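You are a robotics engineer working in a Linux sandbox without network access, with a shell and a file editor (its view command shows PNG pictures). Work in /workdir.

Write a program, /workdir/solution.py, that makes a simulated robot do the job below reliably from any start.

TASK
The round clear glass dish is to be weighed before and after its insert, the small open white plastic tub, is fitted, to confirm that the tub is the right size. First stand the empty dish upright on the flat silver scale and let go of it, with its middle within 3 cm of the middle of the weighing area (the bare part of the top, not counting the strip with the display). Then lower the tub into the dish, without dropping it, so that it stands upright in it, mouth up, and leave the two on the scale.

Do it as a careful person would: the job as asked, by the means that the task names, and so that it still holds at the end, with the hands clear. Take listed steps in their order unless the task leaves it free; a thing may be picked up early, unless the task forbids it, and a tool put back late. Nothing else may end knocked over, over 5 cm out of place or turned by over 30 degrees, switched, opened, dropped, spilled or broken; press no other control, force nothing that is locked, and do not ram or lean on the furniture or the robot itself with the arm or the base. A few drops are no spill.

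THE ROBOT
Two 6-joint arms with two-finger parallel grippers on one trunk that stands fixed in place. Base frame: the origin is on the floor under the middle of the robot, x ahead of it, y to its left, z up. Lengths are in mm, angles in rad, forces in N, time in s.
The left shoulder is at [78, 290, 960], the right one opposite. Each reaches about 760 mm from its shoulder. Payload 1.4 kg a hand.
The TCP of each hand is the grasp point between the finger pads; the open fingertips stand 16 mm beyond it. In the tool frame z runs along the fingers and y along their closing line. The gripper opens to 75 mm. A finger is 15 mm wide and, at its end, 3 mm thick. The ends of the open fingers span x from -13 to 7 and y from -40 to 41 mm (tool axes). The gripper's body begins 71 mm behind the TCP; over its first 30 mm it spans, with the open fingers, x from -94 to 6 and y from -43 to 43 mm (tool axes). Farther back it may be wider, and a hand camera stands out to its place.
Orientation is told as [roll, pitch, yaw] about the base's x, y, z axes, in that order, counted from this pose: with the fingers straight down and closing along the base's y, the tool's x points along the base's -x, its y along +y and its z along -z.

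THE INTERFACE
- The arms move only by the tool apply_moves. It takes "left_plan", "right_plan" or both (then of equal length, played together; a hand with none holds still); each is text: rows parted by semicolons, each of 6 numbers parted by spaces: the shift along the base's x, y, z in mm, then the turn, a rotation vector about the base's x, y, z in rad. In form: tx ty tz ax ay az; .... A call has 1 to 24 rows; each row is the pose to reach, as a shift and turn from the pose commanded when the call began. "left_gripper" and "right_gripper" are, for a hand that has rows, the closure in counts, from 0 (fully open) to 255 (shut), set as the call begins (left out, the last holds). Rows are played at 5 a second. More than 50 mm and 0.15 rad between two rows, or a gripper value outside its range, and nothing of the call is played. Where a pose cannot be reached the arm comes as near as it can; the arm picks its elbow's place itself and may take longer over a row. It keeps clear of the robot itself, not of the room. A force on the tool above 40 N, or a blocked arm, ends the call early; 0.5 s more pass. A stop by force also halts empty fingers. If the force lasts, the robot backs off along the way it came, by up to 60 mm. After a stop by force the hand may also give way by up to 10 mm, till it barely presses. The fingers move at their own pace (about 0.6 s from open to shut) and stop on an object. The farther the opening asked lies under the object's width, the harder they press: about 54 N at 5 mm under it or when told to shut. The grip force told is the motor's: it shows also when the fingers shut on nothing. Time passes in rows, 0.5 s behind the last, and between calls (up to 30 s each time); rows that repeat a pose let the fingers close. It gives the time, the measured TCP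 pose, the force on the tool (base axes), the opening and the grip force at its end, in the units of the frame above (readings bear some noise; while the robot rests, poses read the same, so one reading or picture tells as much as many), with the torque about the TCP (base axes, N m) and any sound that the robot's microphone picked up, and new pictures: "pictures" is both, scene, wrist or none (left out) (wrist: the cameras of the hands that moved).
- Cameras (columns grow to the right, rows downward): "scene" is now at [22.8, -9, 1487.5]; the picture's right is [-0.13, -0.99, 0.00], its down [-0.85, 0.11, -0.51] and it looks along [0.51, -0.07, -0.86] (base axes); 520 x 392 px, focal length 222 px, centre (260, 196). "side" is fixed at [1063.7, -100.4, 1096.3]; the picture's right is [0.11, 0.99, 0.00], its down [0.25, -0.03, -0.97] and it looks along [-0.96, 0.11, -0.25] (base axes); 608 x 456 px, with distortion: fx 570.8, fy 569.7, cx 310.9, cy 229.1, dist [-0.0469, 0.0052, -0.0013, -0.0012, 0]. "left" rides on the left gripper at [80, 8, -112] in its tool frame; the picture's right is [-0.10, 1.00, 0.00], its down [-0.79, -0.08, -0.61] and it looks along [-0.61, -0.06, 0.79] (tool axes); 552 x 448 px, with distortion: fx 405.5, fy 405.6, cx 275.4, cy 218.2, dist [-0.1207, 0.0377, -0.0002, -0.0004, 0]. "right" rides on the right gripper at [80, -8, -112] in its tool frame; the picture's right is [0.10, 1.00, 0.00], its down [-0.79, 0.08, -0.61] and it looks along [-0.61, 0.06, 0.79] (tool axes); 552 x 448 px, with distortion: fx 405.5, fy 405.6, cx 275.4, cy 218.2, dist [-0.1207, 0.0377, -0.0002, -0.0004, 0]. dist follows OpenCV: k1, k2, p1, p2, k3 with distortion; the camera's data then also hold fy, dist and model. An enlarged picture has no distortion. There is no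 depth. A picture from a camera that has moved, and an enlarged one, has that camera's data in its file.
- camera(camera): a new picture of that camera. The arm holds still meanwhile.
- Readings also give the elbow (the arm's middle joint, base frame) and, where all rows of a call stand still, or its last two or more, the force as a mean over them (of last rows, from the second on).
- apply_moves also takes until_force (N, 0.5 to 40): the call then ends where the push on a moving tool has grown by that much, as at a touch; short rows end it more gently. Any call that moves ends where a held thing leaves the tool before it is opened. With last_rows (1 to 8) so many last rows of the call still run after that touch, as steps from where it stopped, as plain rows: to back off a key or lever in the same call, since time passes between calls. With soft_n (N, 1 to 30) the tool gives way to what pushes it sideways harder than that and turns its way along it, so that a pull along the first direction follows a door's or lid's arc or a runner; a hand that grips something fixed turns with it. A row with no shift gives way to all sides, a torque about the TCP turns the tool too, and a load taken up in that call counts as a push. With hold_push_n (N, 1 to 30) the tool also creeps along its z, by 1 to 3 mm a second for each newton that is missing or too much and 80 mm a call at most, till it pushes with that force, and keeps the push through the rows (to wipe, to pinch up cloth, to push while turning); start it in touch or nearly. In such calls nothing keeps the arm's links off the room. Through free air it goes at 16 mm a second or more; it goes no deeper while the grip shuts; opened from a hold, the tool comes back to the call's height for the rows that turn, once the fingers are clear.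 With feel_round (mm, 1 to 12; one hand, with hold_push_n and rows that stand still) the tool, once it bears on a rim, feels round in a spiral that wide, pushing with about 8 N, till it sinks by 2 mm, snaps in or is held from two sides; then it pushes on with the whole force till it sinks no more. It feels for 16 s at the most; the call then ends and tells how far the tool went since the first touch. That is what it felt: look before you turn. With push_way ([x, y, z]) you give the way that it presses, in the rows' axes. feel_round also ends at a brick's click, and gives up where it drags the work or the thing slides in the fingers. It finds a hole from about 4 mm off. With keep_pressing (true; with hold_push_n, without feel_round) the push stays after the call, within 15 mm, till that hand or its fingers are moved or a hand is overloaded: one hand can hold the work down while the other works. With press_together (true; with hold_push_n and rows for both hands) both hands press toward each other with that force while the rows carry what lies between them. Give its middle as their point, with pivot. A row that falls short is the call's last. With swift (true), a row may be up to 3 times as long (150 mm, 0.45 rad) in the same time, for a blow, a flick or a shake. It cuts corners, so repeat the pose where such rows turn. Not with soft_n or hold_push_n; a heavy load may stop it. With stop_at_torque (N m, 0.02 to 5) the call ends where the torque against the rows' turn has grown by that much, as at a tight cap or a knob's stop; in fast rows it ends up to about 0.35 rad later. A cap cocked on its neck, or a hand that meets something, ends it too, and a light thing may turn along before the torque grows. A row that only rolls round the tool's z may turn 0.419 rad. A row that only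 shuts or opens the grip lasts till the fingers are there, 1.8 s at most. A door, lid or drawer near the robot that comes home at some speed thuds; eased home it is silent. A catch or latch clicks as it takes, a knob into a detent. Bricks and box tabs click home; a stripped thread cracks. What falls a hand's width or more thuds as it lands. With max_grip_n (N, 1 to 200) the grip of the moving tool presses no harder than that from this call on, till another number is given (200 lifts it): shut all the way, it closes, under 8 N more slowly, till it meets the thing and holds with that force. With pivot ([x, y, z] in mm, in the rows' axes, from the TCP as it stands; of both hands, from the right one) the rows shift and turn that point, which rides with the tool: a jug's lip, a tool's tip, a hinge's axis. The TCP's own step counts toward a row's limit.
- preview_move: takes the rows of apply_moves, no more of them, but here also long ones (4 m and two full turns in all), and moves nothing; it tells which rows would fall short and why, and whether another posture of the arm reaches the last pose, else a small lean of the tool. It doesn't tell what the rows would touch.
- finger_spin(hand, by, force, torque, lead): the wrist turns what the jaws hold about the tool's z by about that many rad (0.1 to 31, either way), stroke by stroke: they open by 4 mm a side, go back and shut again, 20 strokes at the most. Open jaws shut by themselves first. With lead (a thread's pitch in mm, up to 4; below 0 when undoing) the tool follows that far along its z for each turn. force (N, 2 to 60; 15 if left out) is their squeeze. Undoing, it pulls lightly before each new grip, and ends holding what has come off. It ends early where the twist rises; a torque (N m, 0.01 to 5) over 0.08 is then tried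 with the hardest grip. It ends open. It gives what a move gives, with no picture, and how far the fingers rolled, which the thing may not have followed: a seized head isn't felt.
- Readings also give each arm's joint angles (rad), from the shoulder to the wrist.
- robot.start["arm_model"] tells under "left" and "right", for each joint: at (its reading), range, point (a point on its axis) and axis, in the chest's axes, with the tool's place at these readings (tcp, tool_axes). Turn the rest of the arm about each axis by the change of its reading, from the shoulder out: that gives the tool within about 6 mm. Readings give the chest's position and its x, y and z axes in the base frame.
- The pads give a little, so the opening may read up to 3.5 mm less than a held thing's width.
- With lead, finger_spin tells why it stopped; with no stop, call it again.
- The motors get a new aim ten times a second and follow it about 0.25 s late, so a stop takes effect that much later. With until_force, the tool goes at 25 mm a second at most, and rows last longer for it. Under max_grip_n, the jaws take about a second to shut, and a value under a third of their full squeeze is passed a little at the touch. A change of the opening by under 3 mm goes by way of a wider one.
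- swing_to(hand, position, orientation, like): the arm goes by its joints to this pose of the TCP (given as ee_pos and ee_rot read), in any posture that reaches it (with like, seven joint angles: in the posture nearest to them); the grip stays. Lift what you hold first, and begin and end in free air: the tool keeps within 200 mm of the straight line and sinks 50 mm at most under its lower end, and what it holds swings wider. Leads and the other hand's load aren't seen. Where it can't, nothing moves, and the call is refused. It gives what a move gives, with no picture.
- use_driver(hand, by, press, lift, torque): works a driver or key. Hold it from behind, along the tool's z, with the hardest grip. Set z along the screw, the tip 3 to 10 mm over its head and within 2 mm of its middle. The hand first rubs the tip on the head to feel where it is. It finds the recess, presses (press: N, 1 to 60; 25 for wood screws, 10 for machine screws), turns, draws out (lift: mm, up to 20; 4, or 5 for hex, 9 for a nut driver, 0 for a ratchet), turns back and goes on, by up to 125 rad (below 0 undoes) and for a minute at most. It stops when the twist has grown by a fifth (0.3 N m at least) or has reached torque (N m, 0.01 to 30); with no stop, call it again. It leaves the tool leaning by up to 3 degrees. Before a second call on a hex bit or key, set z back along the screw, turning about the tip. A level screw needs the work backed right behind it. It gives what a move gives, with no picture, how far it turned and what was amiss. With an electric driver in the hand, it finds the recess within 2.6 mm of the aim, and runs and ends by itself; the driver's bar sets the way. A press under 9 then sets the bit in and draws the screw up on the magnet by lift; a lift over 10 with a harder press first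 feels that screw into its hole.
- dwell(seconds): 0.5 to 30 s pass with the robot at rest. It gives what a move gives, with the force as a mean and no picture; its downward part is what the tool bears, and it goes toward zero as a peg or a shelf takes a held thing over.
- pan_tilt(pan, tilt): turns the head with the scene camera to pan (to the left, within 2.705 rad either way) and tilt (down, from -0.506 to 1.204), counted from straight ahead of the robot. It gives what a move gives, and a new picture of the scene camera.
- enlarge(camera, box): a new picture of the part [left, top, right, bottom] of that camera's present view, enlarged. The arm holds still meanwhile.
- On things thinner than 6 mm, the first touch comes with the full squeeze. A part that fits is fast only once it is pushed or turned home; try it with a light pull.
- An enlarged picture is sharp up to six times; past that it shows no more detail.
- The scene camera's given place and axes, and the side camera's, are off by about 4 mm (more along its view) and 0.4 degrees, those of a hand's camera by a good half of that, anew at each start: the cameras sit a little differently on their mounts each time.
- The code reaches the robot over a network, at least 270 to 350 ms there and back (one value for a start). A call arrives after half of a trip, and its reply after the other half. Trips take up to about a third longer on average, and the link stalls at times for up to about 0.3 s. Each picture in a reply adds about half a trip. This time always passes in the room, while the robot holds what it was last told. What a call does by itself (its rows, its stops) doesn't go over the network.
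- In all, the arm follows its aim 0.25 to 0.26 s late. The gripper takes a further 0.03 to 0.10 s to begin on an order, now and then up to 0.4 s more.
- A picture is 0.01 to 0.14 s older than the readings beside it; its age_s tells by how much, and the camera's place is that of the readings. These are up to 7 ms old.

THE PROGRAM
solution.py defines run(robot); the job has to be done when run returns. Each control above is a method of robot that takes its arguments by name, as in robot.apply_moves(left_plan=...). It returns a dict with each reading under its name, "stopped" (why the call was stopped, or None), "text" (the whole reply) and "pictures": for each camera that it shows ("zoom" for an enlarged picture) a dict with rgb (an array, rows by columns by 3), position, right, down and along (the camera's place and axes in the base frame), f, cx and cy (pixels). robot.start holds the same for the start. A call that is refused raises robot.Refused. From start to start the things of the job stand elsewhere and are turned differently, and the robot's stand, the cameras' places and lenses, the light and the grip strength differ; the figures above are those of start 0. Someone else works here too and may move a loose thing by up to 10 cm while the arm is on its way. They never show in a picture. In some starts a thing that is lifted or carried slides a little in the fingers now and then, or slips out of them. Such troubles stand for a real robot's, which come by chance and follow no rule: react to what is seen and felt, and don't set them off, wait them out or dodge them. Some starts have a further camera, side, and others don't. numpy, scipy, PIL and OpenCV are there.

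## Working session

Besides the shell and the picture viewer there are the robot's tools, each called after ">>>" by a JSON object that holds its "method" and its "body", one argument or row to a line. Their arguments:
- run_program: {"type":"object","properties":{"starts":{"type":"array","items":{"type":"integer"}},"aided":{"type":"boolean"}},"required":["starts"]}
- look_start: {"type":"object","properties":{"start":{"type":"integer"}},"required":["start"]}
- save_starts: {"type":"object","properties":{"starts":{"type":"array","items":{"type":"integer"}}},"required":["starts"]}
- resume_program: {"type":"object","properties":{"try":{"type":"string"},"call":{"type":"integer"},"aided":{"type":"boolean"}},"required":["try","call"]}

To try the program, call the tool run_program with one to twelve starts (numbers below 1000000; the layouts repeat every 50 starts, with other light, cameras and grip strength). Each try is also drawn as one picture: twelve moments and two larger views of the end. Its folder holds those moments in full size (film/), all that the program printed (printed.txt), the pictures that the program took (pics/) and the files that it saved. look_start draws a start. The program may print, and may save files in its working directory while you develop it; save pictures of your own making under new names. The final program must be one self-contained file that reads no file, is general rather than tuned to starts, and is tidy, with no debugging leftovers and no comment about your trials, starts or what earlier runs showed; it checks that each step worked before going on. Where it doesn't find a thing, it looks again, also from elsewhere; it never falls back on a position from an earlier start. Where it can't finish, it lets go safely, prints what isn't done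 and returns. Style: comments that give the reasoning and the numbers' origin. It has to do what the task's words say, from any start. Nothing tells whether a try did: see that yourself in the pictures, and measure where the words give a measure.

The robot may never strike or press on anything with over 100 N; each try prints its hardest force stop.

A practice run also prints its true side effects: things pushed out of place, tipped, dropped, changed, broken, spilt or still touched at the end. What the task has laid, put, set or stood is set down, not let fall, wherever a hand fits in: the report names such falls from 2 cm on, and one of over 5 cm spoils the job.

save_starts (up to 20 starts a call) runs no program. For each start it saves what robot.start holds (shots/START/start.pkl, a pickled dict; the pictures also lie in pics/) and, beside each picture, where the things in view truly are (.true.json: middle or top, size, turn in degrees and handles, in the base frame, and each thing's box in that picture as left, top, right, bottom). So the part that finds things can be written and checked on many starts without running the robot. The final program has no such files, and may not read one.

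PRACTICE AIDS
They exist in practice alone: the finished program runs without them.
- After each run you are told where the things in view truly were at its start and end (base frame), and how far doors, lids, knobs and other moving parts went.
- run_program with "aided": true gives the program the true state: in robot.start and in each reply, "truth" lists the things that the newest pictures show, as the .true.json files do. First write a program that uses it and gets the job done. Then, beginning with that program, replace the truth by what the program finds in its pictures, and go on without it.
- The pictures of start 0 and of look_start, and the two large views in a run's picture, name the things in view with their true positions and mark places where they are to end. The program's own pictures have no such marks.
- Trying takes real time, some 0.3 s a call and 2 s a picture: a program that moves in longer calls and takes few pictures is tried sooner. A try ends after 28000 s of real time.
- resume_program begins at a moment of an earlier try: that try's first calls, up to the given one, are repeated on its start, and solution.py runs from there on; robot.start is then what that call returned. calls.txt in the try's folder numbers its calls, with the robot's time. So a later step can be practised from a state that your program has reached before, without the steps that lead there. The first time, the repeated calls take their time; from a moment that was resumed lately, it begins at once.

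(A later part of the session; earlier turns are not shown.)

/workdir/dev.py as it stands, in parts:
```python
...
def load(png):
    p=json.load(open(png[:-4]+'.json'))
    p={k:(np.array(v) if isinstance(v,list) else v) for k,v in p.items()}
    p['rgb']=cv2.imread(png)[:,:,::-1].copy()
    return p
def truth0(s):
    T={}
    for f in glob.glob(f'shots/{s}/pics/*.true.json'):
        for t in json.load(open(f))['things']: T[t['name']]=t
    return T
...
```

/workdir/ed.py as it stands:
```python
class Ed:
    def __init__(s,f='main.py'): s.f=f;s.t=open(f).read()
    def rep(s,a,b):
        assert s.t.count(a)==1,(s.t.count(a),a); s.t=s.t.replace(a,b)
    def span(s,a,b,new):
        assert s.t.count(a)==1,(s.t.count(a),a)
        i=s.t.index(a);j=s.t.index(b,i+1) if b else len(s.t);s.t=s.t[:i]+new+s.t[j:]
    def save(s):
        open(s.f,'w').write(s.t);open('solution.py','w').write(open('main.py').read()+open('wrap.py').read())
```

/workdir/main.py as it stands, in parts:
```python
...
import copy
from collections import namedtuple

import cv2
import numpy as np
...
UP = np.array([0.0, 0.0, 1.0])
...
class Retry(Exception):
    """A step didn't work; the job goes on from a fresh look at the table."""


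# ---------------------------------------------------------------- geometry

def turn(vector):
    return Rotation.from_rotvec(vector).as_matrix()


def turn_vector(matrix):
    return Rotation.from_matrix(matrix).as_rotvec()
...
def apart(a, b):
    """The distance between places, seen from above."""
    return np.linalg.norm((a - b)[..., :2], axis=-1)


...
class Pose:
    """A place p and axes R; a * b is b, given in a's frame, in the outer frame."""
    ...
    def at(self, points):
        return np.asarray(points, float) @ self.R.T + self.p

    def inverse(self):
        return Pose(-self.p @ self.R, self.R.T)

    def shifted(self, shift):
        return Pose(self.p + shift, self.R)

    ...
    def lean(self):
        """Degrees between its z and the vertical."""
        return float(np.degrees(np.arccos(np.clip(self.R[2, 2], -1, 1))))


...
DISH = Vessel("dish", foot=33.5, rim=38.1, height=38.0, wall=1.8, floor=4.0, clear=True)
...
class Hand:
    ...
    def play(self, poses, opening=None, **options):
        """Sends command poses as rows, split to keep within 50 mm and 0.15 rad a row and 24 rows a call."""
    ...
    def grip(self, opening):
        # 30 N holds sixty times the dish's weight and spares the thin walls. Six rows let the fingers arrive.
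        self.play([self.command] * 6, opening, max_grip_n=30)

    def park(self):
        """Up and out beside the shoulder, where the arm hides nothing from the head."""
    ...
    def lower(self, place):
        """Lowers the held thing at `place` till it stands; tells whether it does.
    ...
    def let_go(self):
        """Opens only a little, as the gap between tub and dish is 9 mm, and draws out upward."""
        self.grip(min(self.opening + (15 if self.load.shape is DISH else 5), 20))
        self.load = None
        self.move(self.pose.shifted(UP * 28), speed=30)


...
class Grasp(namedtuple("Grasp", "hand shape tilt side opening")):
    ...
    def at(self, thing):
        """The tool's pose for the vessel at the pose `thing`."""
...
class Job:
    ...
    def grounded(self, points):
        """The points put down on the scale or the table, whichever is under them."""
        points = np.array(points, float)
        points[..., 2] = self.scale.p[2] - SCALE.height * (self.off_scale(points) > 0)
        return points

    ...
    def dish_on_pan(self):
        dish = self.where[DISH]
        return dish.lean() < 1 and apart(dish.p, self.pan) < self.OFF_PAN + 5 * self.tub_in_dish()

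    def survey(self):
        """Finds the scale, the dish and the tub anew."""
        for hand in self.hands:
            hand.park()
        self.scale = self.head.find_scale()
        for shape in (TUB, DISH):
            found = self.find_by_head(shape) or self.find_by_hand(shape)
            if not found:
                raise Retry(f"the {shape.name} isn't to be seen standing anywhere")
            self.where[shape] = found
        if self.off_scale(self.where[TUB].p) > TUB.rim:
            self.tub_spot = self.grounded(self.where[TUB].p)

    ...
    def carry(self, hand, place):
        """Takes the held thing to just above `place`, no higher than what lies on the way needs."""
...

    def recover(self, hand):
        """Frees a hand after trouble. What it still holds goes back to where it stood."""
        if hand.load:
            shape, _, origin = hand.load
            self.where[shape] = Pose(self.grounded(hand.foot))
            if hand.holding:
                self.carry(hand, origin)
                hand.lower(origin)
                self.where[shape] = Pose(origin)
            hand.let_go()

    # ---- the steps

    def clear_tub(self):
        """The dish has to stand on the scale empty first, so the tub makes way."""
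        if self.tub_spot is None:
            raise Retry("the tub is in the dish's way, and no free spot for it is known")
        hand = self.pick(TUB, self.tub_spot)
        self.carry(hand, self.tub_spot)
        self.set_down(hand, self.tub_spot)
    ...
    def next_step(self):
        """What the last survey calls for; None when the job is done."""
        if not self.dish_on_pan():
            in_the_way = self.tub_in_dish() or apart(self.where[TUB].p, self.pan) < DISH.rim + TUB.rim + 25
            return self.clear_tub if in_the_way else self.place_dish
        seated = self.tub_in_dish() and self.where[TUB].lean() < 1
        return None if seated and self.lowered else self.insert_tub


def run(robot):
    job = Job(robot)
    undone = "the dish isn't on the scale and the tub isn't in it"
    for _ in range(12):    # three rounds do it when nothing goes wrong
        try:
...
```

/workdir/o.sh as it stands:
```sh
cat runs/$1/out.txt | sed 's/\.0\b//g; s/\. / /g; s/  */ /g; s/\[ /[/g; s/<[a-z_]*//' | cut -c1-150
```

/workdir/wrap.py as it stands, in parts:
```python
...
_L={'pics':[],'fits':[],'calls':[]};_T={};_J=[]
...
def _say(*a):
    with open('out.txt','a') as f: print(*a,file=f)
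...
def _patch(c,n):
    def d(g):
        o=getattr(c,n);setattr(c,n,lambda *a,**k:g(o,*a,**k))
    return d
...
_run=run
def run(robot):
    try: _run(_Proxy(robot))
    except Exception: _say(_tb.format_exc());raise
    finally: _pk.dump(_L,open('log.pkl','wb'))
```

>>> {"method": "run_program", "body": {
  "starts": [53,59,66,68],
  "aided": true
}}

```text
start 53: the program crashed; ended at 145 s after 93 calls; force stops 0; side effects: none; picture: runs/008_start53/film.png
truly, at the start (base frame, mm): rinsing dish middle [342.0, 68.0, 771.0], turned -63.0 degrees; parts scale pan top [438.0, -160.0, 769.0], turned -90.0 degrees; red lidded tub middle [478.0, 33.0, 771.0], turned -35.0 degrees; parts scale tare button middle [334.0, -215.0, 771.0], slid to -0.0 (shut 0.0, open 2.0); parts scale middle [420.0, -160.0, 760.0], turned -90.0 degrees; wad of old tape middle [500.0, 170.0, 775.0]; bottle cap middle [610.0, -300.0, 881.0], turned -90.0 degrees; isopropyl alcohol bottle middle [610.0, -300.0, 818.0], turned -90.0 degrees; blue microfibre cloth middle [620.0, 212.0, 773.0], its own corners [[540.0, 282.0, 773.0], [550.0, 132.0, 773.0], [699.0, 143.0, 773.0], [690.0, 293.0, 773.0]], 100% lying open; upper cabinet drawer middle [484.0, -191.0, 631.0], slid to 0.0 (shut 0.0, open 360.0); white job ticket middle [650.0, -170.0, 752.0], its own corners [[617.0, -122.0, 752.0], [624.0, -222.0, 752.0], [683.0, -218.0, 752.0], [677.0, -118.0, 752.0]], 100% lying open
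truly, at the end (base frame, mm): rinsing dish middle [436.0, -164.0, 789.0], turned -96.0 degrees; parts scale pan top [438.0, -160.0, 769.0], turned -90.0 degrees; red lidded tub middle [434.0, -161.0, 793.0], turned -51.0 degrees; parts scale tare button middle [334.0, -215.0, 771.0], slid to -0.0 (shut 0.0, open 2.0); parts scale middle [420.0, -160.0, 760.0], turned -90.0 degrees; wad of old tape middle [500.0, 170.0, 775.0]; bottle cap middle [610.0, -300.0, 881.0], turned -90.0 degrees; isopropyl alcohol bottle middle [610.0, -300.0, 818.0], turned -90.0 degrees; blue microfibre cloth middle [620.0, 212.0, 773.0], its own corners [[540.0, 282.0, 773.0], [550.0, 132.0, 773.0], [699.0, 143.0, 773.0], [690.0, 293.0, 773.0]], 100% lying open
truly, parts that move: parts scale tare button slides from 0 (shut) to 2 (open) mm: -0 at the start, -0 to -0 on the way, -0 at the end; upper cabinet drawer slides from 0 (shut) to 360 (open) mm: 0 at the start, 0 to 0 on the way, 0 at the end; lower cabinet drawer slides from 0 (shut) to 360 (open) mm: 0 at the start, 0 to 0 on the way, 0 at the end
Done: the dish stands on the scale with the tub upright in it.
Traceback (most recent call last):
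  File "solution.py", line 1075, in run
    finally: _pk.dump(_L,open('log.pkl','wb'))
             ~~~~~~~~^^^^^^^^^^^^^^^^^^^^^^^^^
_pickle.PicklingError: Can't pickle <class '<run_path>.Pose'>: import of module '<run_path>' failed

start 59: the program crashed; ended at 140 s after 86 calls; force stops 0; side effects: none; picture: runs/008_start59/film.png
truly, at the start (base frame, mm): rinsing dish middle [339.0, -8.0, 771.0], turned 58.0 degrees; parts scale pan top [438.0, -160.0, 769.0], turned -90.0 degrees; red lidded tub middle [443.0, 65.0, 771.0], turned 115.0 degrees; parts scale tare button middle [334.0, -215.0, 771.0], slid to -0.0 (shut 0.0, open 2.0); parts scale middle [420.0, -160.0, 760.0], turned -90.0 degrees; wad of old tape middle [500.0, 170.0, 775.0]; bottle cap middle [610.0, -300.0, 881.0], turned -90.0 degrees; blue microfibre cloth middle [620.0, 212.0, 773.0], its own corners [[540.0, 282.0, 773.0], [550.0, 132.0, 773.0], [699.0, 143.0, 773.0], [690.0, 293.0, 773.0]], 100% lying open; isopropyl alcohol bottle middle [610.0, -300.0, 818.0], turned -90.0 degrees; upper cabinet drawer middle [484.0, -191.0, 631.0], slid to 0.0 (shut 0.0, open 360.0); white job ticket middle [650.0, -170.0, 752.0], its own corners [[617.0, -122.0, 752.0], [624.0, -222.0, 752.0], [683.0, -218.0, 752.0], [677.0, -118.0, 752.0]], 100% lying open
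truly, at the end (base frame, mm): rinsing dish middle [441.0, -162.0, 789.0], turned 33.0 degrees; parts scale pan top [438.0, -160.0, 769.0], turned -90.0 degrees; red lidded tub middle [438.0, -159.0, 793.0], turned 92.0 degrees; parts scale tare button middle [334.0, -215.0, 771.0], slid to -0.0 (shut 0.0, open 2.0); parts scale middle [420.0, -160.0, 760.0], turned -90.0 degrees; wad of old tape middle [500.0, 170.0, 775.0]; bottle cap middle [610.0, -300.0, 881.0], turned -90.0 degrees; isopropyl alcohol bottle middle [610.0, -300.0, 818.0], turned -90.0 degrees; blue microfibre cloth middle [620.0, 212.0, 773.0], its own corners [[540.0, 282.0, 773.0], [550.0, 132.0, 773.0], [699.0, 143.0, 773.0], [690.0, 293.0, 773.0]], 100% lying open
truly, parts that move: parts scale tare button slides from 0 (shut) to 2 (open) mm: -0 at the start, -0 to -0 on the way, -0 at the end; upper cabinet drawer slides from 0 (shut) to 360 (open) mm: 0 at the start, 0 to 0 on the way, 0 at the end; lower cabinet drawer slides from 0 (shut) to 360 (open) mm: 0 at the start, 0 to 0 on the way, 0 at the end
Done: the dish stands on the scale with the tub upright in it.
Traceback (most recent call last):
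  File "solution.py", line 1075, in run
    finally: _pk.dump(_L,open('log.pkl','wb'))
             ~~~~~~~~^^^^^^^^^^^^^^^^^^^^^^^^^
_pickle.PicklingError: Can't pickle <class '<run_path>.Pose'>: import of module '<run_path>' failed

start 66: the program crashed; ended at 150 s after 91 calls; force stops 0; side effects: none; picture: runs/008_start66/film.png
truly, at the start (base frame, mm): rinsing dish middle [437.0, 98.0, 771.0], turned -170.0 degrees; parts scale pan top [488.0, -110.0, 769.0], turned -90.0 degrees; red lidded tub middle [553.0, 81.0, 771.0], turned 19.0 degrees; parts scale tare button middle [384.0, -165.0, 771.0], slid to -0.0 (shut 0.0, open 2.0); parts scale middle [470.0, -110.0, 760.0], turned -90.0 degrees; wad of old tape middle [550.0, 220.0, 775.0]; upper cabinet drawer middle [534.0, -141.0, 631.0], slid to 0.0 (shut 0.0, open 360.0)
truly, at the end (base frame, mm): rinsing dish middle [488.0, -112.0, 789.0], turned 172.0 degrees; parts scale pan top [488.0, -110.0, 769.0], turned -90.0 degrees; red lidded tub middle [492.0, -110.0, 793.0], turned 3.0 degrees; parts scale tare button middle [384.0, -165.0, 771.0], slid to -0.0 (shut 0.0, open 2.0); wad of old tape middle [550.0, 220.0, 775.0]; parts scale middle [470.0, -110.0, 760.0], turned -90.0 degrees; wad of old tape middle [569.0, 489.0, 775.0]; bottle cap middle [660.0, -250.0, 881.0], turned -90.0 degrees
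truly, parts that move: parts scale tare button slides from 0 (shut) to 2 (open) mm: -0 at the start, -0 to -0 on the way, -0 at the end; upper cabinet drawer slides from 0 (shut) to 360 (open) mm: 0 at the start, 0 to 0 on the way, 0 at the end; lower cabinet drawer slides from 0 (shut) to 360 (open) mm: 0 at the start, 0 to 0 on the way, 0 at the end
Done: the dish stands on the scale with the tub upright in it.
Traceback (most recent call last):
  File "solution.py", line 1075, in run
    finally: _pk.dump(_L,open('log.pkl','wb'))
             ~~~~~~~~^^^^^^^^^^^^^^^^^^^^^^^^^
_pickle.PicklingError: Can't pickle <class '<run_path>.Pose'>: import of module '<run_path>' failed

start 68: the program crashed; ended at 141 s after 87 calls; force stops 0; side effects: none; picture: runs/008_start68/film.png
truly, at the start (base frame, mm): rinsing dish middle [483.0, 156.0, 771.0], turned 49.0 degrees; parts scale pan top [488.0, -60.0, 769.0], turned -90.0 degrees; red lidded tub middle [619.0, 90.0, 771.0], turned -66.0 degrees; parts scale tare button middle [384.0, -115.0, 771.0], slid to -0.0 (shut 0.0, open 2.0); parts scale middle [470.0, -60.0, 760.0], turned -90.0 degrees; wad of old tape middle [550.0, 270.0, 775.0]; blue microfibre cloth middle [670.0, 312.0, 773.0], its own corners [[590.0, 382.0, 773.0], [600.0, 232.0, 773.0], [749.0, 243.0, 773.0], [740.0, 393.0, 773.0]], 100% lying open; bottle cap middle [660.0, -200.0, 881.0], turned -90.0 degrees; upper cabinet drawer middle [534.0, -91.0, 631.0], slid to 0.0 (shut 0.0, open 360.0)
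truly, at the end (base frame, mm): rinsing dish middle [484.0, -62.0, 789.0], turned 28.0 degrees; parts scale pan top [488.0, -60.0, 769.0], turned -90.0 degrees; red lidded tub middle [487.0, -59.0, 793.0], turned -90.0 degrees; parts scale tare button middle [384.0, -115.0, 771.0], slid to -0.0 (shut 0.0, open 2.0); wad of old tape middle [550.0, 270.0, 775.0]; parts scale middle [470.0, -60.0, 760.0], turned -90.0 degrees; bottle cap middle [660.0, -200.0, 881.0], turned -90.0 degrees
truly, parts that move: parts scale tare button slides from 0 (shut) to 2 (open) mm: -0 at the start, -0 to -0 on the way, -0 at the end; upper cabinet drawer slides from 0 (shut) to 360 (open) mm: 0 at the start, 0 to 0 on the way, 0 at the end; lower cabinet drawer slides from 0 (shut) to 360 (open) mm: 0 at the start, 0 to 0 on the way, 0 at the end; desk lamp switch slides from 0 (shut) to 2 (open) mm: -0 at the start, -0 to -0 on the way, -0 at the end
Done: the dish stands on the scale with the tub upright in it.
Traceback (most recent call last):
  File "solution.py", line 1075, in run
    finally: _pk.dump(_L,open('log.pkl','wb'))
             ~~~~~~~~^^^^^^^^^^^^^^^^^^^^^^^^^
_pickle.PicklingError: Can't pickle <class '<run_path>.Pose'>: import of module '<run_path>' failed
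```

```bash
cd /workdir && cat > e3.py <<'E'
from ed import Ed
e=Ed()
e.span('    def recover(self, hand)','    # ---- the steps','''    def free(self, hand):
        """Empties a hand after trouble. What it still holds goes back to where it stood, or else straight down."""
        if hand.holding:
            with trouble_told():
                self.carry(hand, hand.load.origin)
        if hand.load:
            place = self.grounded(hand.foot)
            self.where[hand.load.shape] = Pose(place)
            if hand.holding:
                with trouble_told():
                    hand.lower(place)
            hand.let_go()

    def withdraw(self):
        for hand in self.hands:
            self.free(hand)
            hand.park()

''')
e.rep('''        for hand in self.hands:
            hand.park()
        self.scale =''','''        self.withdraw()
        self.scale =''')
e.span('def run(robot)',None,'''def run(robot):
    job = Job(robot)
    for rounds_left in reversed(range(12)):    # three rounds do it when nothing goes wrong
        with trouble_told(robot.Refused):
            job.survey()
            step = job.next_step()
            if step is None:
                print("Done: the dish stands on the scale with the tub upright in it.")
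                return
            if rounds_left:
                step()
    with trouble_told(robot.Refused):
        job.withdraw()
    print(f"Not done: {job.undone()}.")
''')
e.rep('''else self.insert_tub
''','''else self.insert_tub

    def undone(self):
        if len(self.where) == 2 and self.dish_on_pan():
            return "the dish stands on the scale, but the tub isn't set down upright in it"
        return "the dish doesn't stand in the middle of the scale, and the tub isn't fitted there"
''')
e.rep('''fresh look at the table."""
''','''fresh look at the table."""


@contextmanager
def trouble_told(*also):
    try:
        yield
    except (Retry, *also) as trouble:
        print(f"Trouble: {trouble}.")
''')
e.rep('from collections import namedtuple\n','from collections import namedtuple\nfrom contextlib import contextmanager\n')
e.save()
e=Ed('wrap.py')
e.rep('args=a,','')
e.rep('#INJECT\n','''#INJECT
_PLAN={}
#ENDPLAN
_F={}
def _fault(*k):
    if 'plan' not in _F:
        c=_T['red lidded tub']['centre'] if 'red lidded tub' in _T else None
        if c is None: return None
        _F['plan']=list(_PLAN.get((int(c[0]),int(c[1])),[]))
    p=_F['plan']
    if p and p[0][:len(k)]==k: _say('!! INJECT',p[0]);return p.pop(0)
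def _drop(h):
    h.play([h.command]*3,14);h.grip(0);raise Retry('injected drop')
@_patch(Job,'carry')
def _(o,s,h,place):
    n=h.load.shape.name
    f=_fault('drop',n)
    if f: _drop(h)
    f=_fault('edge',n)
    if f:
        w=np.linspace(h.foot,place,300);d=(abs(s.scale.inverse().at(w)[:,:2])-(110,85)).max(1)
        o(s,h,w[np.argmin(abs(d-f[2]))]);_drop(h)
    f=_fault('stop',n)
    if f:
        o(s,h,(h.foot+place)/2);h.play([h.command.shifted(UP*5*k) for k in range(1,9)],until_force=0.5)
    f=_fault('weak',n)
    if f:
        o(s,h,(h.foot+place)/2);h.play([h.command]*f[3],0,max_grip_n=f[2]);h.grip(0)
    if n=='tub' and apart(place,s.where[DISH].p)<5:
        f=_fault('rim',n)
        if f: o(s,h,place+(0,f[2],0));_drop(h)
        f=_fault('back',n)
        if f: o(s,h,place);raise Retry('injected')
    return o(s,h,place)
@_patch(Job,'set_down')
def _(o,s,h,place):
    f=_fault('off',h.load.shape.name)
    if f: place=place+(f[2],f[3],0);s.carry(h,place)
    return o(s,h,place)
@_patch(Job,'find_by_head')
def _(o,s,sh):
    r=None if _fault('blind',sh.name) else o(s,sh)
    t=_T.get({'dish':'rinsing dish','tub':'red lidded tub'}[sh.name])
    _say('   p%d HEAD'%(len(_L['pics'])-1),sh.name,*((r.p,'lean %.0f sup %.2f'%(r.lean(),_L['fits'][-1]['support']),'err',_L['fits'][-1]['err'],t and t['tilt']) if r else ('!! none',)));return r
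@_patch(Job,'choose')
def _(o,s,sh,end):
    g=o(s,sh,end);f=_fault('tilt',sh.name)
    if f: g=g._replace(tilt=np.radians(f[2]))
    _say('GRASP',g.hand.side,sh.name,round(np.degrees(g.tilt)),g.side,round(g.opening));return g
@_patch(Job,'next_step')
def _(o,s):
    r=o(s)
    if r is None and _fault('clear'): return s.clear_tub
    return r
''')
e.save()
E
python3 e3.py; cat > plan.py <<'E'
# python3 plan.py "{layout:[faults]}"
import sys,dev
from ed import Ed
P={tuple(int(x) for x in dev.truth0(k%50)['red lidded tub']['centre'][:2]):v for k,v in eval(sys.argv[1]).items()}
e=Ed('wrap.py');e.span('_PLAN={','#ENDPLAN','_PLAN=%r\n'%P);e.save();print(P)
E
python3 plan.py "{0:[('edge','dish',6),('rim','tub',0)],1:[('stop','dish'),('rim','tub',17)],5:[('blind','dish'),('weak','dish',1,3),('edge','tub',5)],18:[('drop','dish'),('blind','tub'),('tilt','tub',50),('clear',)]}"; sh o.sh 008_start66 | grep -v -E 'park|survey|sight_scale<|learn' | tail -42
```

```text
{(516, 88): [('edge', 'dish', 6), ('rim', 'tub', 0)], (498, -17): [('stop', 'dish'), ('rim', 'tub', 17)], (463, 60): [('blind', 'dish'), ('weak', 'dish', 1, 3), ('edge', 'tub', 5)], (619, 90): [('drop', 'dish'), ('blind', 'tub'), ('tilt', 'tub', 50), ('clear',)]}
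c33 r let_go x1 [492 -143 825.] miss [-0.1 0.4 -0.6] w 19.3 F -0.2 [488 -112 789]/0 [553 81 771]/0
 p15 resight dish [481.5 -109.5 758.8] lean 0.7 sup 0.90 seen 0.95 err [-0.7 0.1 -0.6] 0
 p20 confirm tub [547.6 85.7 740.3] lean 0.4 sup 0.98 seen 1.00 err [1.1 1.8 -0.1] 0
 p22 confirm dish [481.2 -108.5 761.3] lean 0.3 sup 0.97 seen 1.00 err [-1.1 0.8 2 ] 0
c45 l hover x1 [366 -8 929.] miss [-0.5 -0.7 -1.1] w 74.8 F 0.2 [488 -112 789]/0 [553 81 771]/0
 p23 sight_scale scale [469.3 -110 766.8] lean 1.6 sup 0.99 seen 0.86 err [4.9 -2.5 8.1 1.5 0.5 -2 ] 
 p23 sight_scale scale [469.3 -110 766.8] lean 1.6 sup 0.99 seen 0.86 err [-0 0 0 0 0 -0.] 
c47 l pick x1 [495 80 869.] miss [-1.2 0.6 -2.9] w 24 F -0.7 [488 -112 789]/0 [553 81 771]/0
 p24 resight tub [547.4 83.5 737.4] lean 0.6 sup 0.97 seen 0.93 err [0.9 -0.2 -2.9] 0
c49 l pick x1 [517 69 826.] miss [-0.9 0.9 0.4] w 24 F 0.4 [488 -112 789]/0 [553 81 771]/0
 p25 resight tub [547.5 83.5 737.7] lean 0.4 sup 0.98 seen 1.00 err [0.8 -0.2 -2.6] 0
c51 l pick x1 [529 63 804.] miss [0 -0.8 1.3] w 24 F 1.1 [488 -112 789]/0 [553 81 771]/0
 p26 resight tub [547.6 84 738 ] lean 0.5 sup 0.96 seen 0.95 err [0.9 0.3 -2.4] 0
c56 l pick x4 [533 62 776.] miss [-0.8 0.2 -2.7] w 24 F 0.3 [488 -112 789]/0 [553 81 771]/0
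 p27 resight tub [548.2 84.2 737.9] lean 0.7 sup 0.97 seen 0.84 err [1.6 0.5 -2.5] 0
c58 l GRIP (0,) 4.9 31 [488 -112 789]/0 [552 78 773]/2
c59 l pick x1 [532 62 788.] miss [-2.1 1.3 -6.7] w 4.9 F -0.9 [488 -112 789]/0 [549 80 778]/2
 p28 check_load tub [545 83.1 746.5] lean 1.3 sup 0.97 seen 0.68 err [2.3 -0.2 -0.9] 2
c62 l bring x2 [530 63 809.] miss [-0.9 -0.2 -1.6] w 5 F -0.2 [488 -112 789]/0 [549 79 804]/1
c63 l bring x1 [488 -49 809.] miss [1.6 0.3 2.4] w 5 F -0.1 [488 -112 789]/0 [512 -35 806]/1
 p29 check_load tub [508 -32.8 776.1] lean 0.6 sup 0.97 seen 0.68 err [1.8 -0.4 0.7] 1
c66 l bring x2 [490 -49 847.] miss [0.8 -0.1 -0 ] w 5 F -0.1 [488 -112 789]/0 [514 -36 841]/1
c67 l bring x1 [461 -123 847.] miss [1.1 1.1 2.4] w 5 F 0.4 [488 -112 789]/0 [489 -110 843]/1
 p30 check_load tub [483 -108.6 813.6] lean 0.6 sup 0.98 seen 0.68 err [-0.2 -1.1 1.2] 1
 p30 resight_scale scale [461.9 -107.3 762.6] lean 0.8 sup 0.99 seen 0.22 err [-2.5 0.1 3.9 -0.8 -0 0.3] 
 p30 resight dish [484.2 -110.6 757.5] lean 0.5 sup 0.89 seen 0.62 err [1.7 -1.3 -1.8] 0
c70 l bring x2 [465 -123 836.] miss [0.5 0.9 -0.9] w 5 F -1 [488 -112 789]/0 [489 -110 832]/1
 p31 check_load tub [486.6 -109.1 799.3] lean 0.2 sup 0.97 seen 0.68 err [3.2 -1.8 -2.1] 1
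 p31 resight_scale scale [466.2 -106 758.8] lean 0.9 sup 0.99 seen 0.25 err [1.8 1.5 0.2 -0.8 0.3 -0.4] 
 p31 resight dish [483.4 -112.1 757 ] lean 1.2 sup 0.89 seen 0.66 err [0.7 -3.1 -2.4] 0
c73 l bring x2 [465 -125 815.] miss [0.2 -1.2 0.3] w 5 F -0.1 [488 -112 789]/0 [489 -112 812]/1
 p32 check_load tub [485.4 -113 779.3] lean 0.2 sup 0.98 seen 0.67 err [1.9 -3.6 -2.1] 1
 p32 resight_scale scale [466.2 -105 758.9] lean 0.7 sup 0.99 seen 0.24 err [1.8 2.4 0.3 -0.5 0.5 -0.5] 
 p32 resight dish [482.4 -113.8 756.8] lean 1.4 sup 0.93 seen 0.64 err [-0.1 -4.9 -2.6] 0
c76 l bring x2 [464 -127 800.] miss [-0.6 0.8 -1.4] w 5 F -2 [488 -112 789]/0 [490 -109 797]/1
 p33 check_load tub [484.1 -112.7 763.6] lean 0.4 sup 0.97 seen 0.68 err [-0.2 -6.4 -2.8] 1
c78 l bring x1 [464 -127 793.] miss [0.4 -1 4.2] w 5 F -0.8 [489 -112 789]/0 [491 -111 795]/1
c79 l GRIP (10,) 10.6 0.1 [488 -112 789]/0 [492 -110 793]/0
c80 l let_go x1 [464 -128 825.] miss [0 0.8 -5.5] w 10.6 F -0.6 [488 -112 789]/0 [492 -110 793]/0
 p34 resight tub [486.2 -112.6 760.3] lean 1.1 sup 0.97 seen 0.92 err [-0.4 -5.6 -2 ] 0
 p39 confirm tub [487.4 -107.1 760.7] lean 0.6 sup 0.98 seen 1.00 err [1.1 0.1 -1.7] 0
 p41 confirm dish [481.5 -108.5 761.4] lean 0.2 sup 0.96 seen 1.00 err [-0.9 0.8 1.9] 0
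```

>>> {"method": "run_program", "body": {
  "starts": [50,51,55,118],
  "aided": true
}}

```text
start 50: the program ran to its end; ended at 536 s after 313 calls; force stops 0; side effects: none; picture: runs/009_start50/film.png
truly, at the start (base frame, mm): rinsing dish middle [383.0, 85.0, 771.0], turned -86.0 degrees; parts scale pan top [438.0, -110.0, 769.0], turned -90.0 degrees; red lidded tub middle [516.0, 88.0, 771.0], turned 124.0 degrees; parts scale tare button middle [334.0, -165.0, 771.0], slid to -0.0 (shut 0.0, open 2.0); wad of old tape middle [500.0, 220.0, 775.0]; parts scale middle [420.0, -110.0, 760.0], turned -90.0 degrees; blue microfibre cloth middle [620.0, 263.0, 773.0], its own corners [[540.0, 332.0, 773.0], [550.0, 183.0, 773.0], [699.0, 193.0, 773.0], [690.0, 343.0, 773.0]], 100% lying open; bottle cap middle [610.0, -250.0, 881.0], turned -90.0 degrees; isopropyl alcohol bottle middle [610.0, -250.0, 818.0], turned -90.0 degrees
truly, at the end (base frame, mm): rinsing dish middle [477.0, -96.0, 789.0], turned -71.0 degrees; parts scale pan top [438.0, -110.0, 769.0], turned -90.0 degrees; red lidded tub middle [473.0, -98.0, 793.0], turned 139.0 degrees; parts scale tare button middle [334.0, -165.0, 771.0], slid to -0.0 (shut 0.0, open 2.0); wad of old tape middle [500.0, 220.0, 775.0]; parts scale middle [420.0, -110.0, 760.0], turned -90.0 degrees; bottle cap middle [610.0, -250.0, 881.0], turned -90.0 degrees; isopropyl alcohol bottle middle [610.0, -250.0, 818.0], turned -90.0 degrees; blue microfibre cloth middle [620.0, 263.0, 773.0], its own corners [[540.0, 332.0, 773.0], [550.0, 183.0, 773.0], [699.0, 193.0, 773.0], [690.0, 343.0, 773.0]], 100% lying open
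truly, parts that move: parts scale tare button slides from 0 (shut) to 2 (open) mm: -0 at the start, -0 to -0 on the way, -0 at the end; upper cabinet drawer slides from 0 (shut) to 360 (open) mm: 0 at the start, 0 to 0 on the way, 0 at the end; lower cabinet drawer slides from 0 (shut) to 360 (open) mm: 0 at the start, 0 to 0 on the way, 0 at the end
Trouble: injected drop.
Trouble: injected drop.
Trouble: the fingers didn't get round the tub's wall.
Trouble: the tub isn't where it was.
Trouble: the dish isn't where it was.
Trouble: the tub isn't where it was.
Trouble: the tub isn't where it was.
Trouble: the fingers didn't get round the tub's wall.
Trouble: the tub isn't where it was.
Trouble: the fingers didn't get round the tub's wall.
Not done: the dish doesn't stand in the middle of the scale, and the tub isn't fitted there.

start 51: the program ran to its end; ended at 628 s after 438 calls; force stops 1, the hardest at 40 N; side effects: none; picture: runs/009_start51/film.png
truly, at the start (base frame, mm): rinsing dish middle [407.0, -3.0, 771.0], turned -103.0 degrees; parts scale pan top [438.0, -160.0, 769.0], turned -90.0 degrees; red lidded tub middle [498.0, -17.0, 771.0], turned -98.0 degrees; parts scale tare button middle [334.0, -215.0, 771.0], slid to -0.0 (shut 0.0, open 2.0); parts scale middle [420.0, -160.0, 760.0], turned -90.0 degrees; wad of old tape middle [500.0, 170.0, 775.0]; bottle cap middle [610.0, -300.0, 881.0], turned -90.0 degrees; blue microfibre cloth middle [620.0, 212.0, 773.0], its own corners [[540.0, 282.0, 773.0], [550.0, 132.0, 773.0], [699.0, 143.0, 773.0], [690.0, 293.0, 773.0]], 100% lying open; isopropyl alcohol bottle middle [610.0, -300.0, 818.0], turned -90.0 degrees; upper cabinet drawer middle [484.0, -191.0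, 631.0], slid to 0.0 (shut 0.0, open 360.0); white job ticket middle [650.0, -170.0, 752.0], its own corners [[617.0, -122.0, 752.0], [624.0, -222.0, 752.0], [683.0, -218.0, 752.0], [677.0, -118.0, 752.0]], 100% lying open
truly, at the end (base frame, mm): rinsing dish middle [438.0, -159.0, 789.0], turned -130.0 degrees; parts scale pan top [438.0, -160.0, 769.0], turned -90.0 degrees; red lidded tub middle [438.0, -158.0, 806.0], turned -117.0 degrees; parts scale tare button middle [334.0, -215.0, 771.0], slid to -0.0 (shut 0.0, open 2.0); parts scale middle [420.0, -160.0, 760.0], turned -90.0 degrees; wad of old tape middle [500.0, 170.0, 775.0]; bottle cap middle [610.0, -300.0, 881.0], turned -90.0 degrees; isopropyl alcohol bottle middle [610.0, -300.0, 818.0], turned -90.0 degrees
truly, parts that move: parts scale tare button slides from 0 (shut) to 2 (open) mm: -0 at the start, -0 to -0 on the way, -0 at the end; upper cabinet drawer slides from 0 (shut) to 360 (open) mm: 0 at the start, 0 to 0 on the way, 0 at the end; lower cabinet drawer slides from 0 (shut) to 360 (open) mm: 0 at the start, 0 to 0 on the way, 0 at the end; desk lamp switch slides from 0 (shut) to 2 (open) mm: -0 at the start, -0 to -0 on the way, -0 at the end
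Trouble: the right arm stopped: stopped in row 2 (right hand): the force on the tool changed by as much as was asked; the commanded pose now lies on the row's line, as far along as the tool got.
Trouble: the dish isn't where it was.
Trouble: injected drop.
Trouble: the tub isn't to be seen standing anywhere.
Trouble: the tub isn't to be seen standing anywhere.
Trouble: the right arm stopped: stopped in row 6 (right hand): the arm was blocked; the commanded pose is now the measured one.
Trouble: the right arm stopped: stopped in row 6 (right hand): the arm was blocked; the commanded pose is now the measured one.
Trouble: the right arm stopped: stopped in row 5 (right hand): the force on the tool passed its limit at 40 N (the readings are from after the stop); the commanded pose is now the measured one.
Trouble: the tub isn't to be seen standing anywhere.
Trouble: the tub isn't to be seen standing anywhere.
Trouble: the tub isn't to be seen standing anywhere.
Not done: the dish stands on the scale, but the tub isn't set down upright in it.

start 55: the program ran to its end; ended at 227 s after 134 calls; force stops 0; side effects: none; picture: runs/009_start55/film.png
truly, at the start (base frame, mm): rinsing dish middle [341.0, 68.0, 771.0], turned -73.0 degrees; parts scale pan top [438.0, -160.0, 769.0], turned -90.0 degrees; red lidded tub middle [463.0, 60.0, 771.0], turned -130.0 degrees; parts scale tare button middle [334.0, -215.0, 771.0], slid to -0.0 (shut 0.0, open 2.0); parts scale middle [420.0, -160.0, 760.0], turned -90.0 degrees; wad of old tape middle [500.0, 170.0, 775.0]; bottle cap middle [610.0, -300.0, 881.0], turned -90.0 degrees; blue microfibre cloth middle [620.0, 212.0, 773.0], its own corners [[540.0, 282.0, 773.0], [550.0, 132.0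, 773.0], [699.0, 143.0, 773.0], [690.0, 293.0, 773.0]], 100% lying open; isopropyl alcohol bottle middle [610.0, -300.0, 818.0], turned -90.0 degrees; upper cabinet drawer middle [484.0, -191.0, 631.0], slid to 0.0 (shut 0.0, open 360.0); wad of old tape middle [519.0, 439.0, 775.0]; white job ticket middle [650.0, -170.0, 752.0], its own corners [[617.0, -122.0, 752.0], [624.0, -222.0, 752.0], [683.0, -218.0, 752.0], [677.0, -118.0, 752.0]], 100% lying open
truly, at the end (base frame, mm): rinsing dish middle [439.0, -158.0, 789.0], turned -103.0 degrees; parts scale pan top [438.0, -160.0, 769.0], turned -90.0 degrees; red lidded tub middle [440.0, -160.0, 793.0], turned -155.0 degrees; parts scale tare button middle [334.0, -215.0, 771.0], slid to -0.0 (shut 0.0, open 2.0); parts scale middle [420.0, -160.0, 760.0], turned -90.0 degrees; wad of old tape middle [500.0, 170.0, 775.0]; bottle cap middle [610.0, -300.0, 881.0], turned -90.0 degrees; wad of old tape middle [519.0, 439.0, 775.0]; isopropyl alcohol bottle middle [610.0, -300.0, 818.0], turned -90.0 degrees
truly, parts that move: parts scale tare button slides from 0 (shut) to 2 (open) mm: -0 at the start, -0 to -0 on the way, -0 at the end; upper cabinet drawer slides from 0 (shut) to 360 (open) mm: 0 at the start, 0 to 0 on the way, 0 at the end; lower cabinet drawer slides from 0 (shut) to 360 (open) mm: 0 at the start, 0 to 0 on the way, 0 at the end; desk lamp switch slides from 0 (shut) to 2 (open) mm: -0 at the start, -0 to -0 on the way, -0 at the end
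Trouble: injected drop.
Done: the dish stands on the scale with the tub upright in it.

start 118: the program ran to its end; ended at 570 s after 344 calls; force stops 0; side effects: none; picture: runs/009_start118/film.png
truly, at the start (base frame, mm): rinsing dish middle [483.0, 156.0, 771.0], turned 49.0 degrees; parts scale pan top [488.0, -60.0, 769.0], turned -90.0 degrees; red lidded tub middle [619.0, 90.0, 771.0], turned -66.0 degrees; parts scale tare button middle [384.0, -115.0, 771.0], slid to -0.0 (shut 0.0, open 2.0); parts scale middle [470.0, -60.0, 760.0], turned -90.0 degrees; wad of old tape middle [550.0, 270.0, 775.0]; blue microfibre cloth middle [670.0, 312.0, 773.0], its own corners [[590.0, 382.0, 773.0], [600.0, 232.0, 773.0], [749.0, 243.0, 773.0], [740.0, 393.0, 773.0]], 100% lying open; upper cabinet drawer middle [534.0, -91.0, 631.0], slid to 0.0 (shut 0.0, open 360.0); wad of old tape middle [569.0, 539.0, 775.0]
truly, at the end (base frame, mm): rinsing dish middle [643.0, 87.0, 771.0], turned 111.0 degrees; parts scale pan top [488.0, -60.0, 769.0], turned -90.0 degrees; red lidded tub middle [643.0, 91.0, 775.0], turned -10.0 degrees; parts scale tare button middle [384.0, -115.0, 771.0], slid to -0.0 (shut 0.0, open 2.0); wad of old tape middle [550.0, 270.0, 775.0]; parts scale middle [470.0, -60.0, 760.0], turned -90.0 degrees; bottle cap middle [660.0, -200.0, 881.0], turned -90.0 degrees
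truly, parts that move: parts scale tare button slides from 0 (shut) to 2 (open) mm: -0 at the start, -0 to -0 on the way, -0 at the end; upper cabinet drawer slides from 0 (shut) to 360 (open) mm: 0 at the start, 0 to 0 on the way, 0 at the end; lower cabinet drawer slides from 0 (shut) to 360 (open) mm: 0 at the start, 0 to 0 on the way, 0 at the end
Trouble: the dish isn't where it was.
Trouble: injected drop.
Trouble: the dish isn't where it was.
Trouble: the tub isn't where it was.
Trouble: the tub isn't where it was.
Trouble: the tub isn't where it was.
Trouble: the tub isn't where it was.
Trouble: the tub isn't in the fingers as it should be.
Trouble: the tub isn't where it was.
Not done: the dish doesn't stand in the middle of the scale, and the tub isn't fitted there.
```

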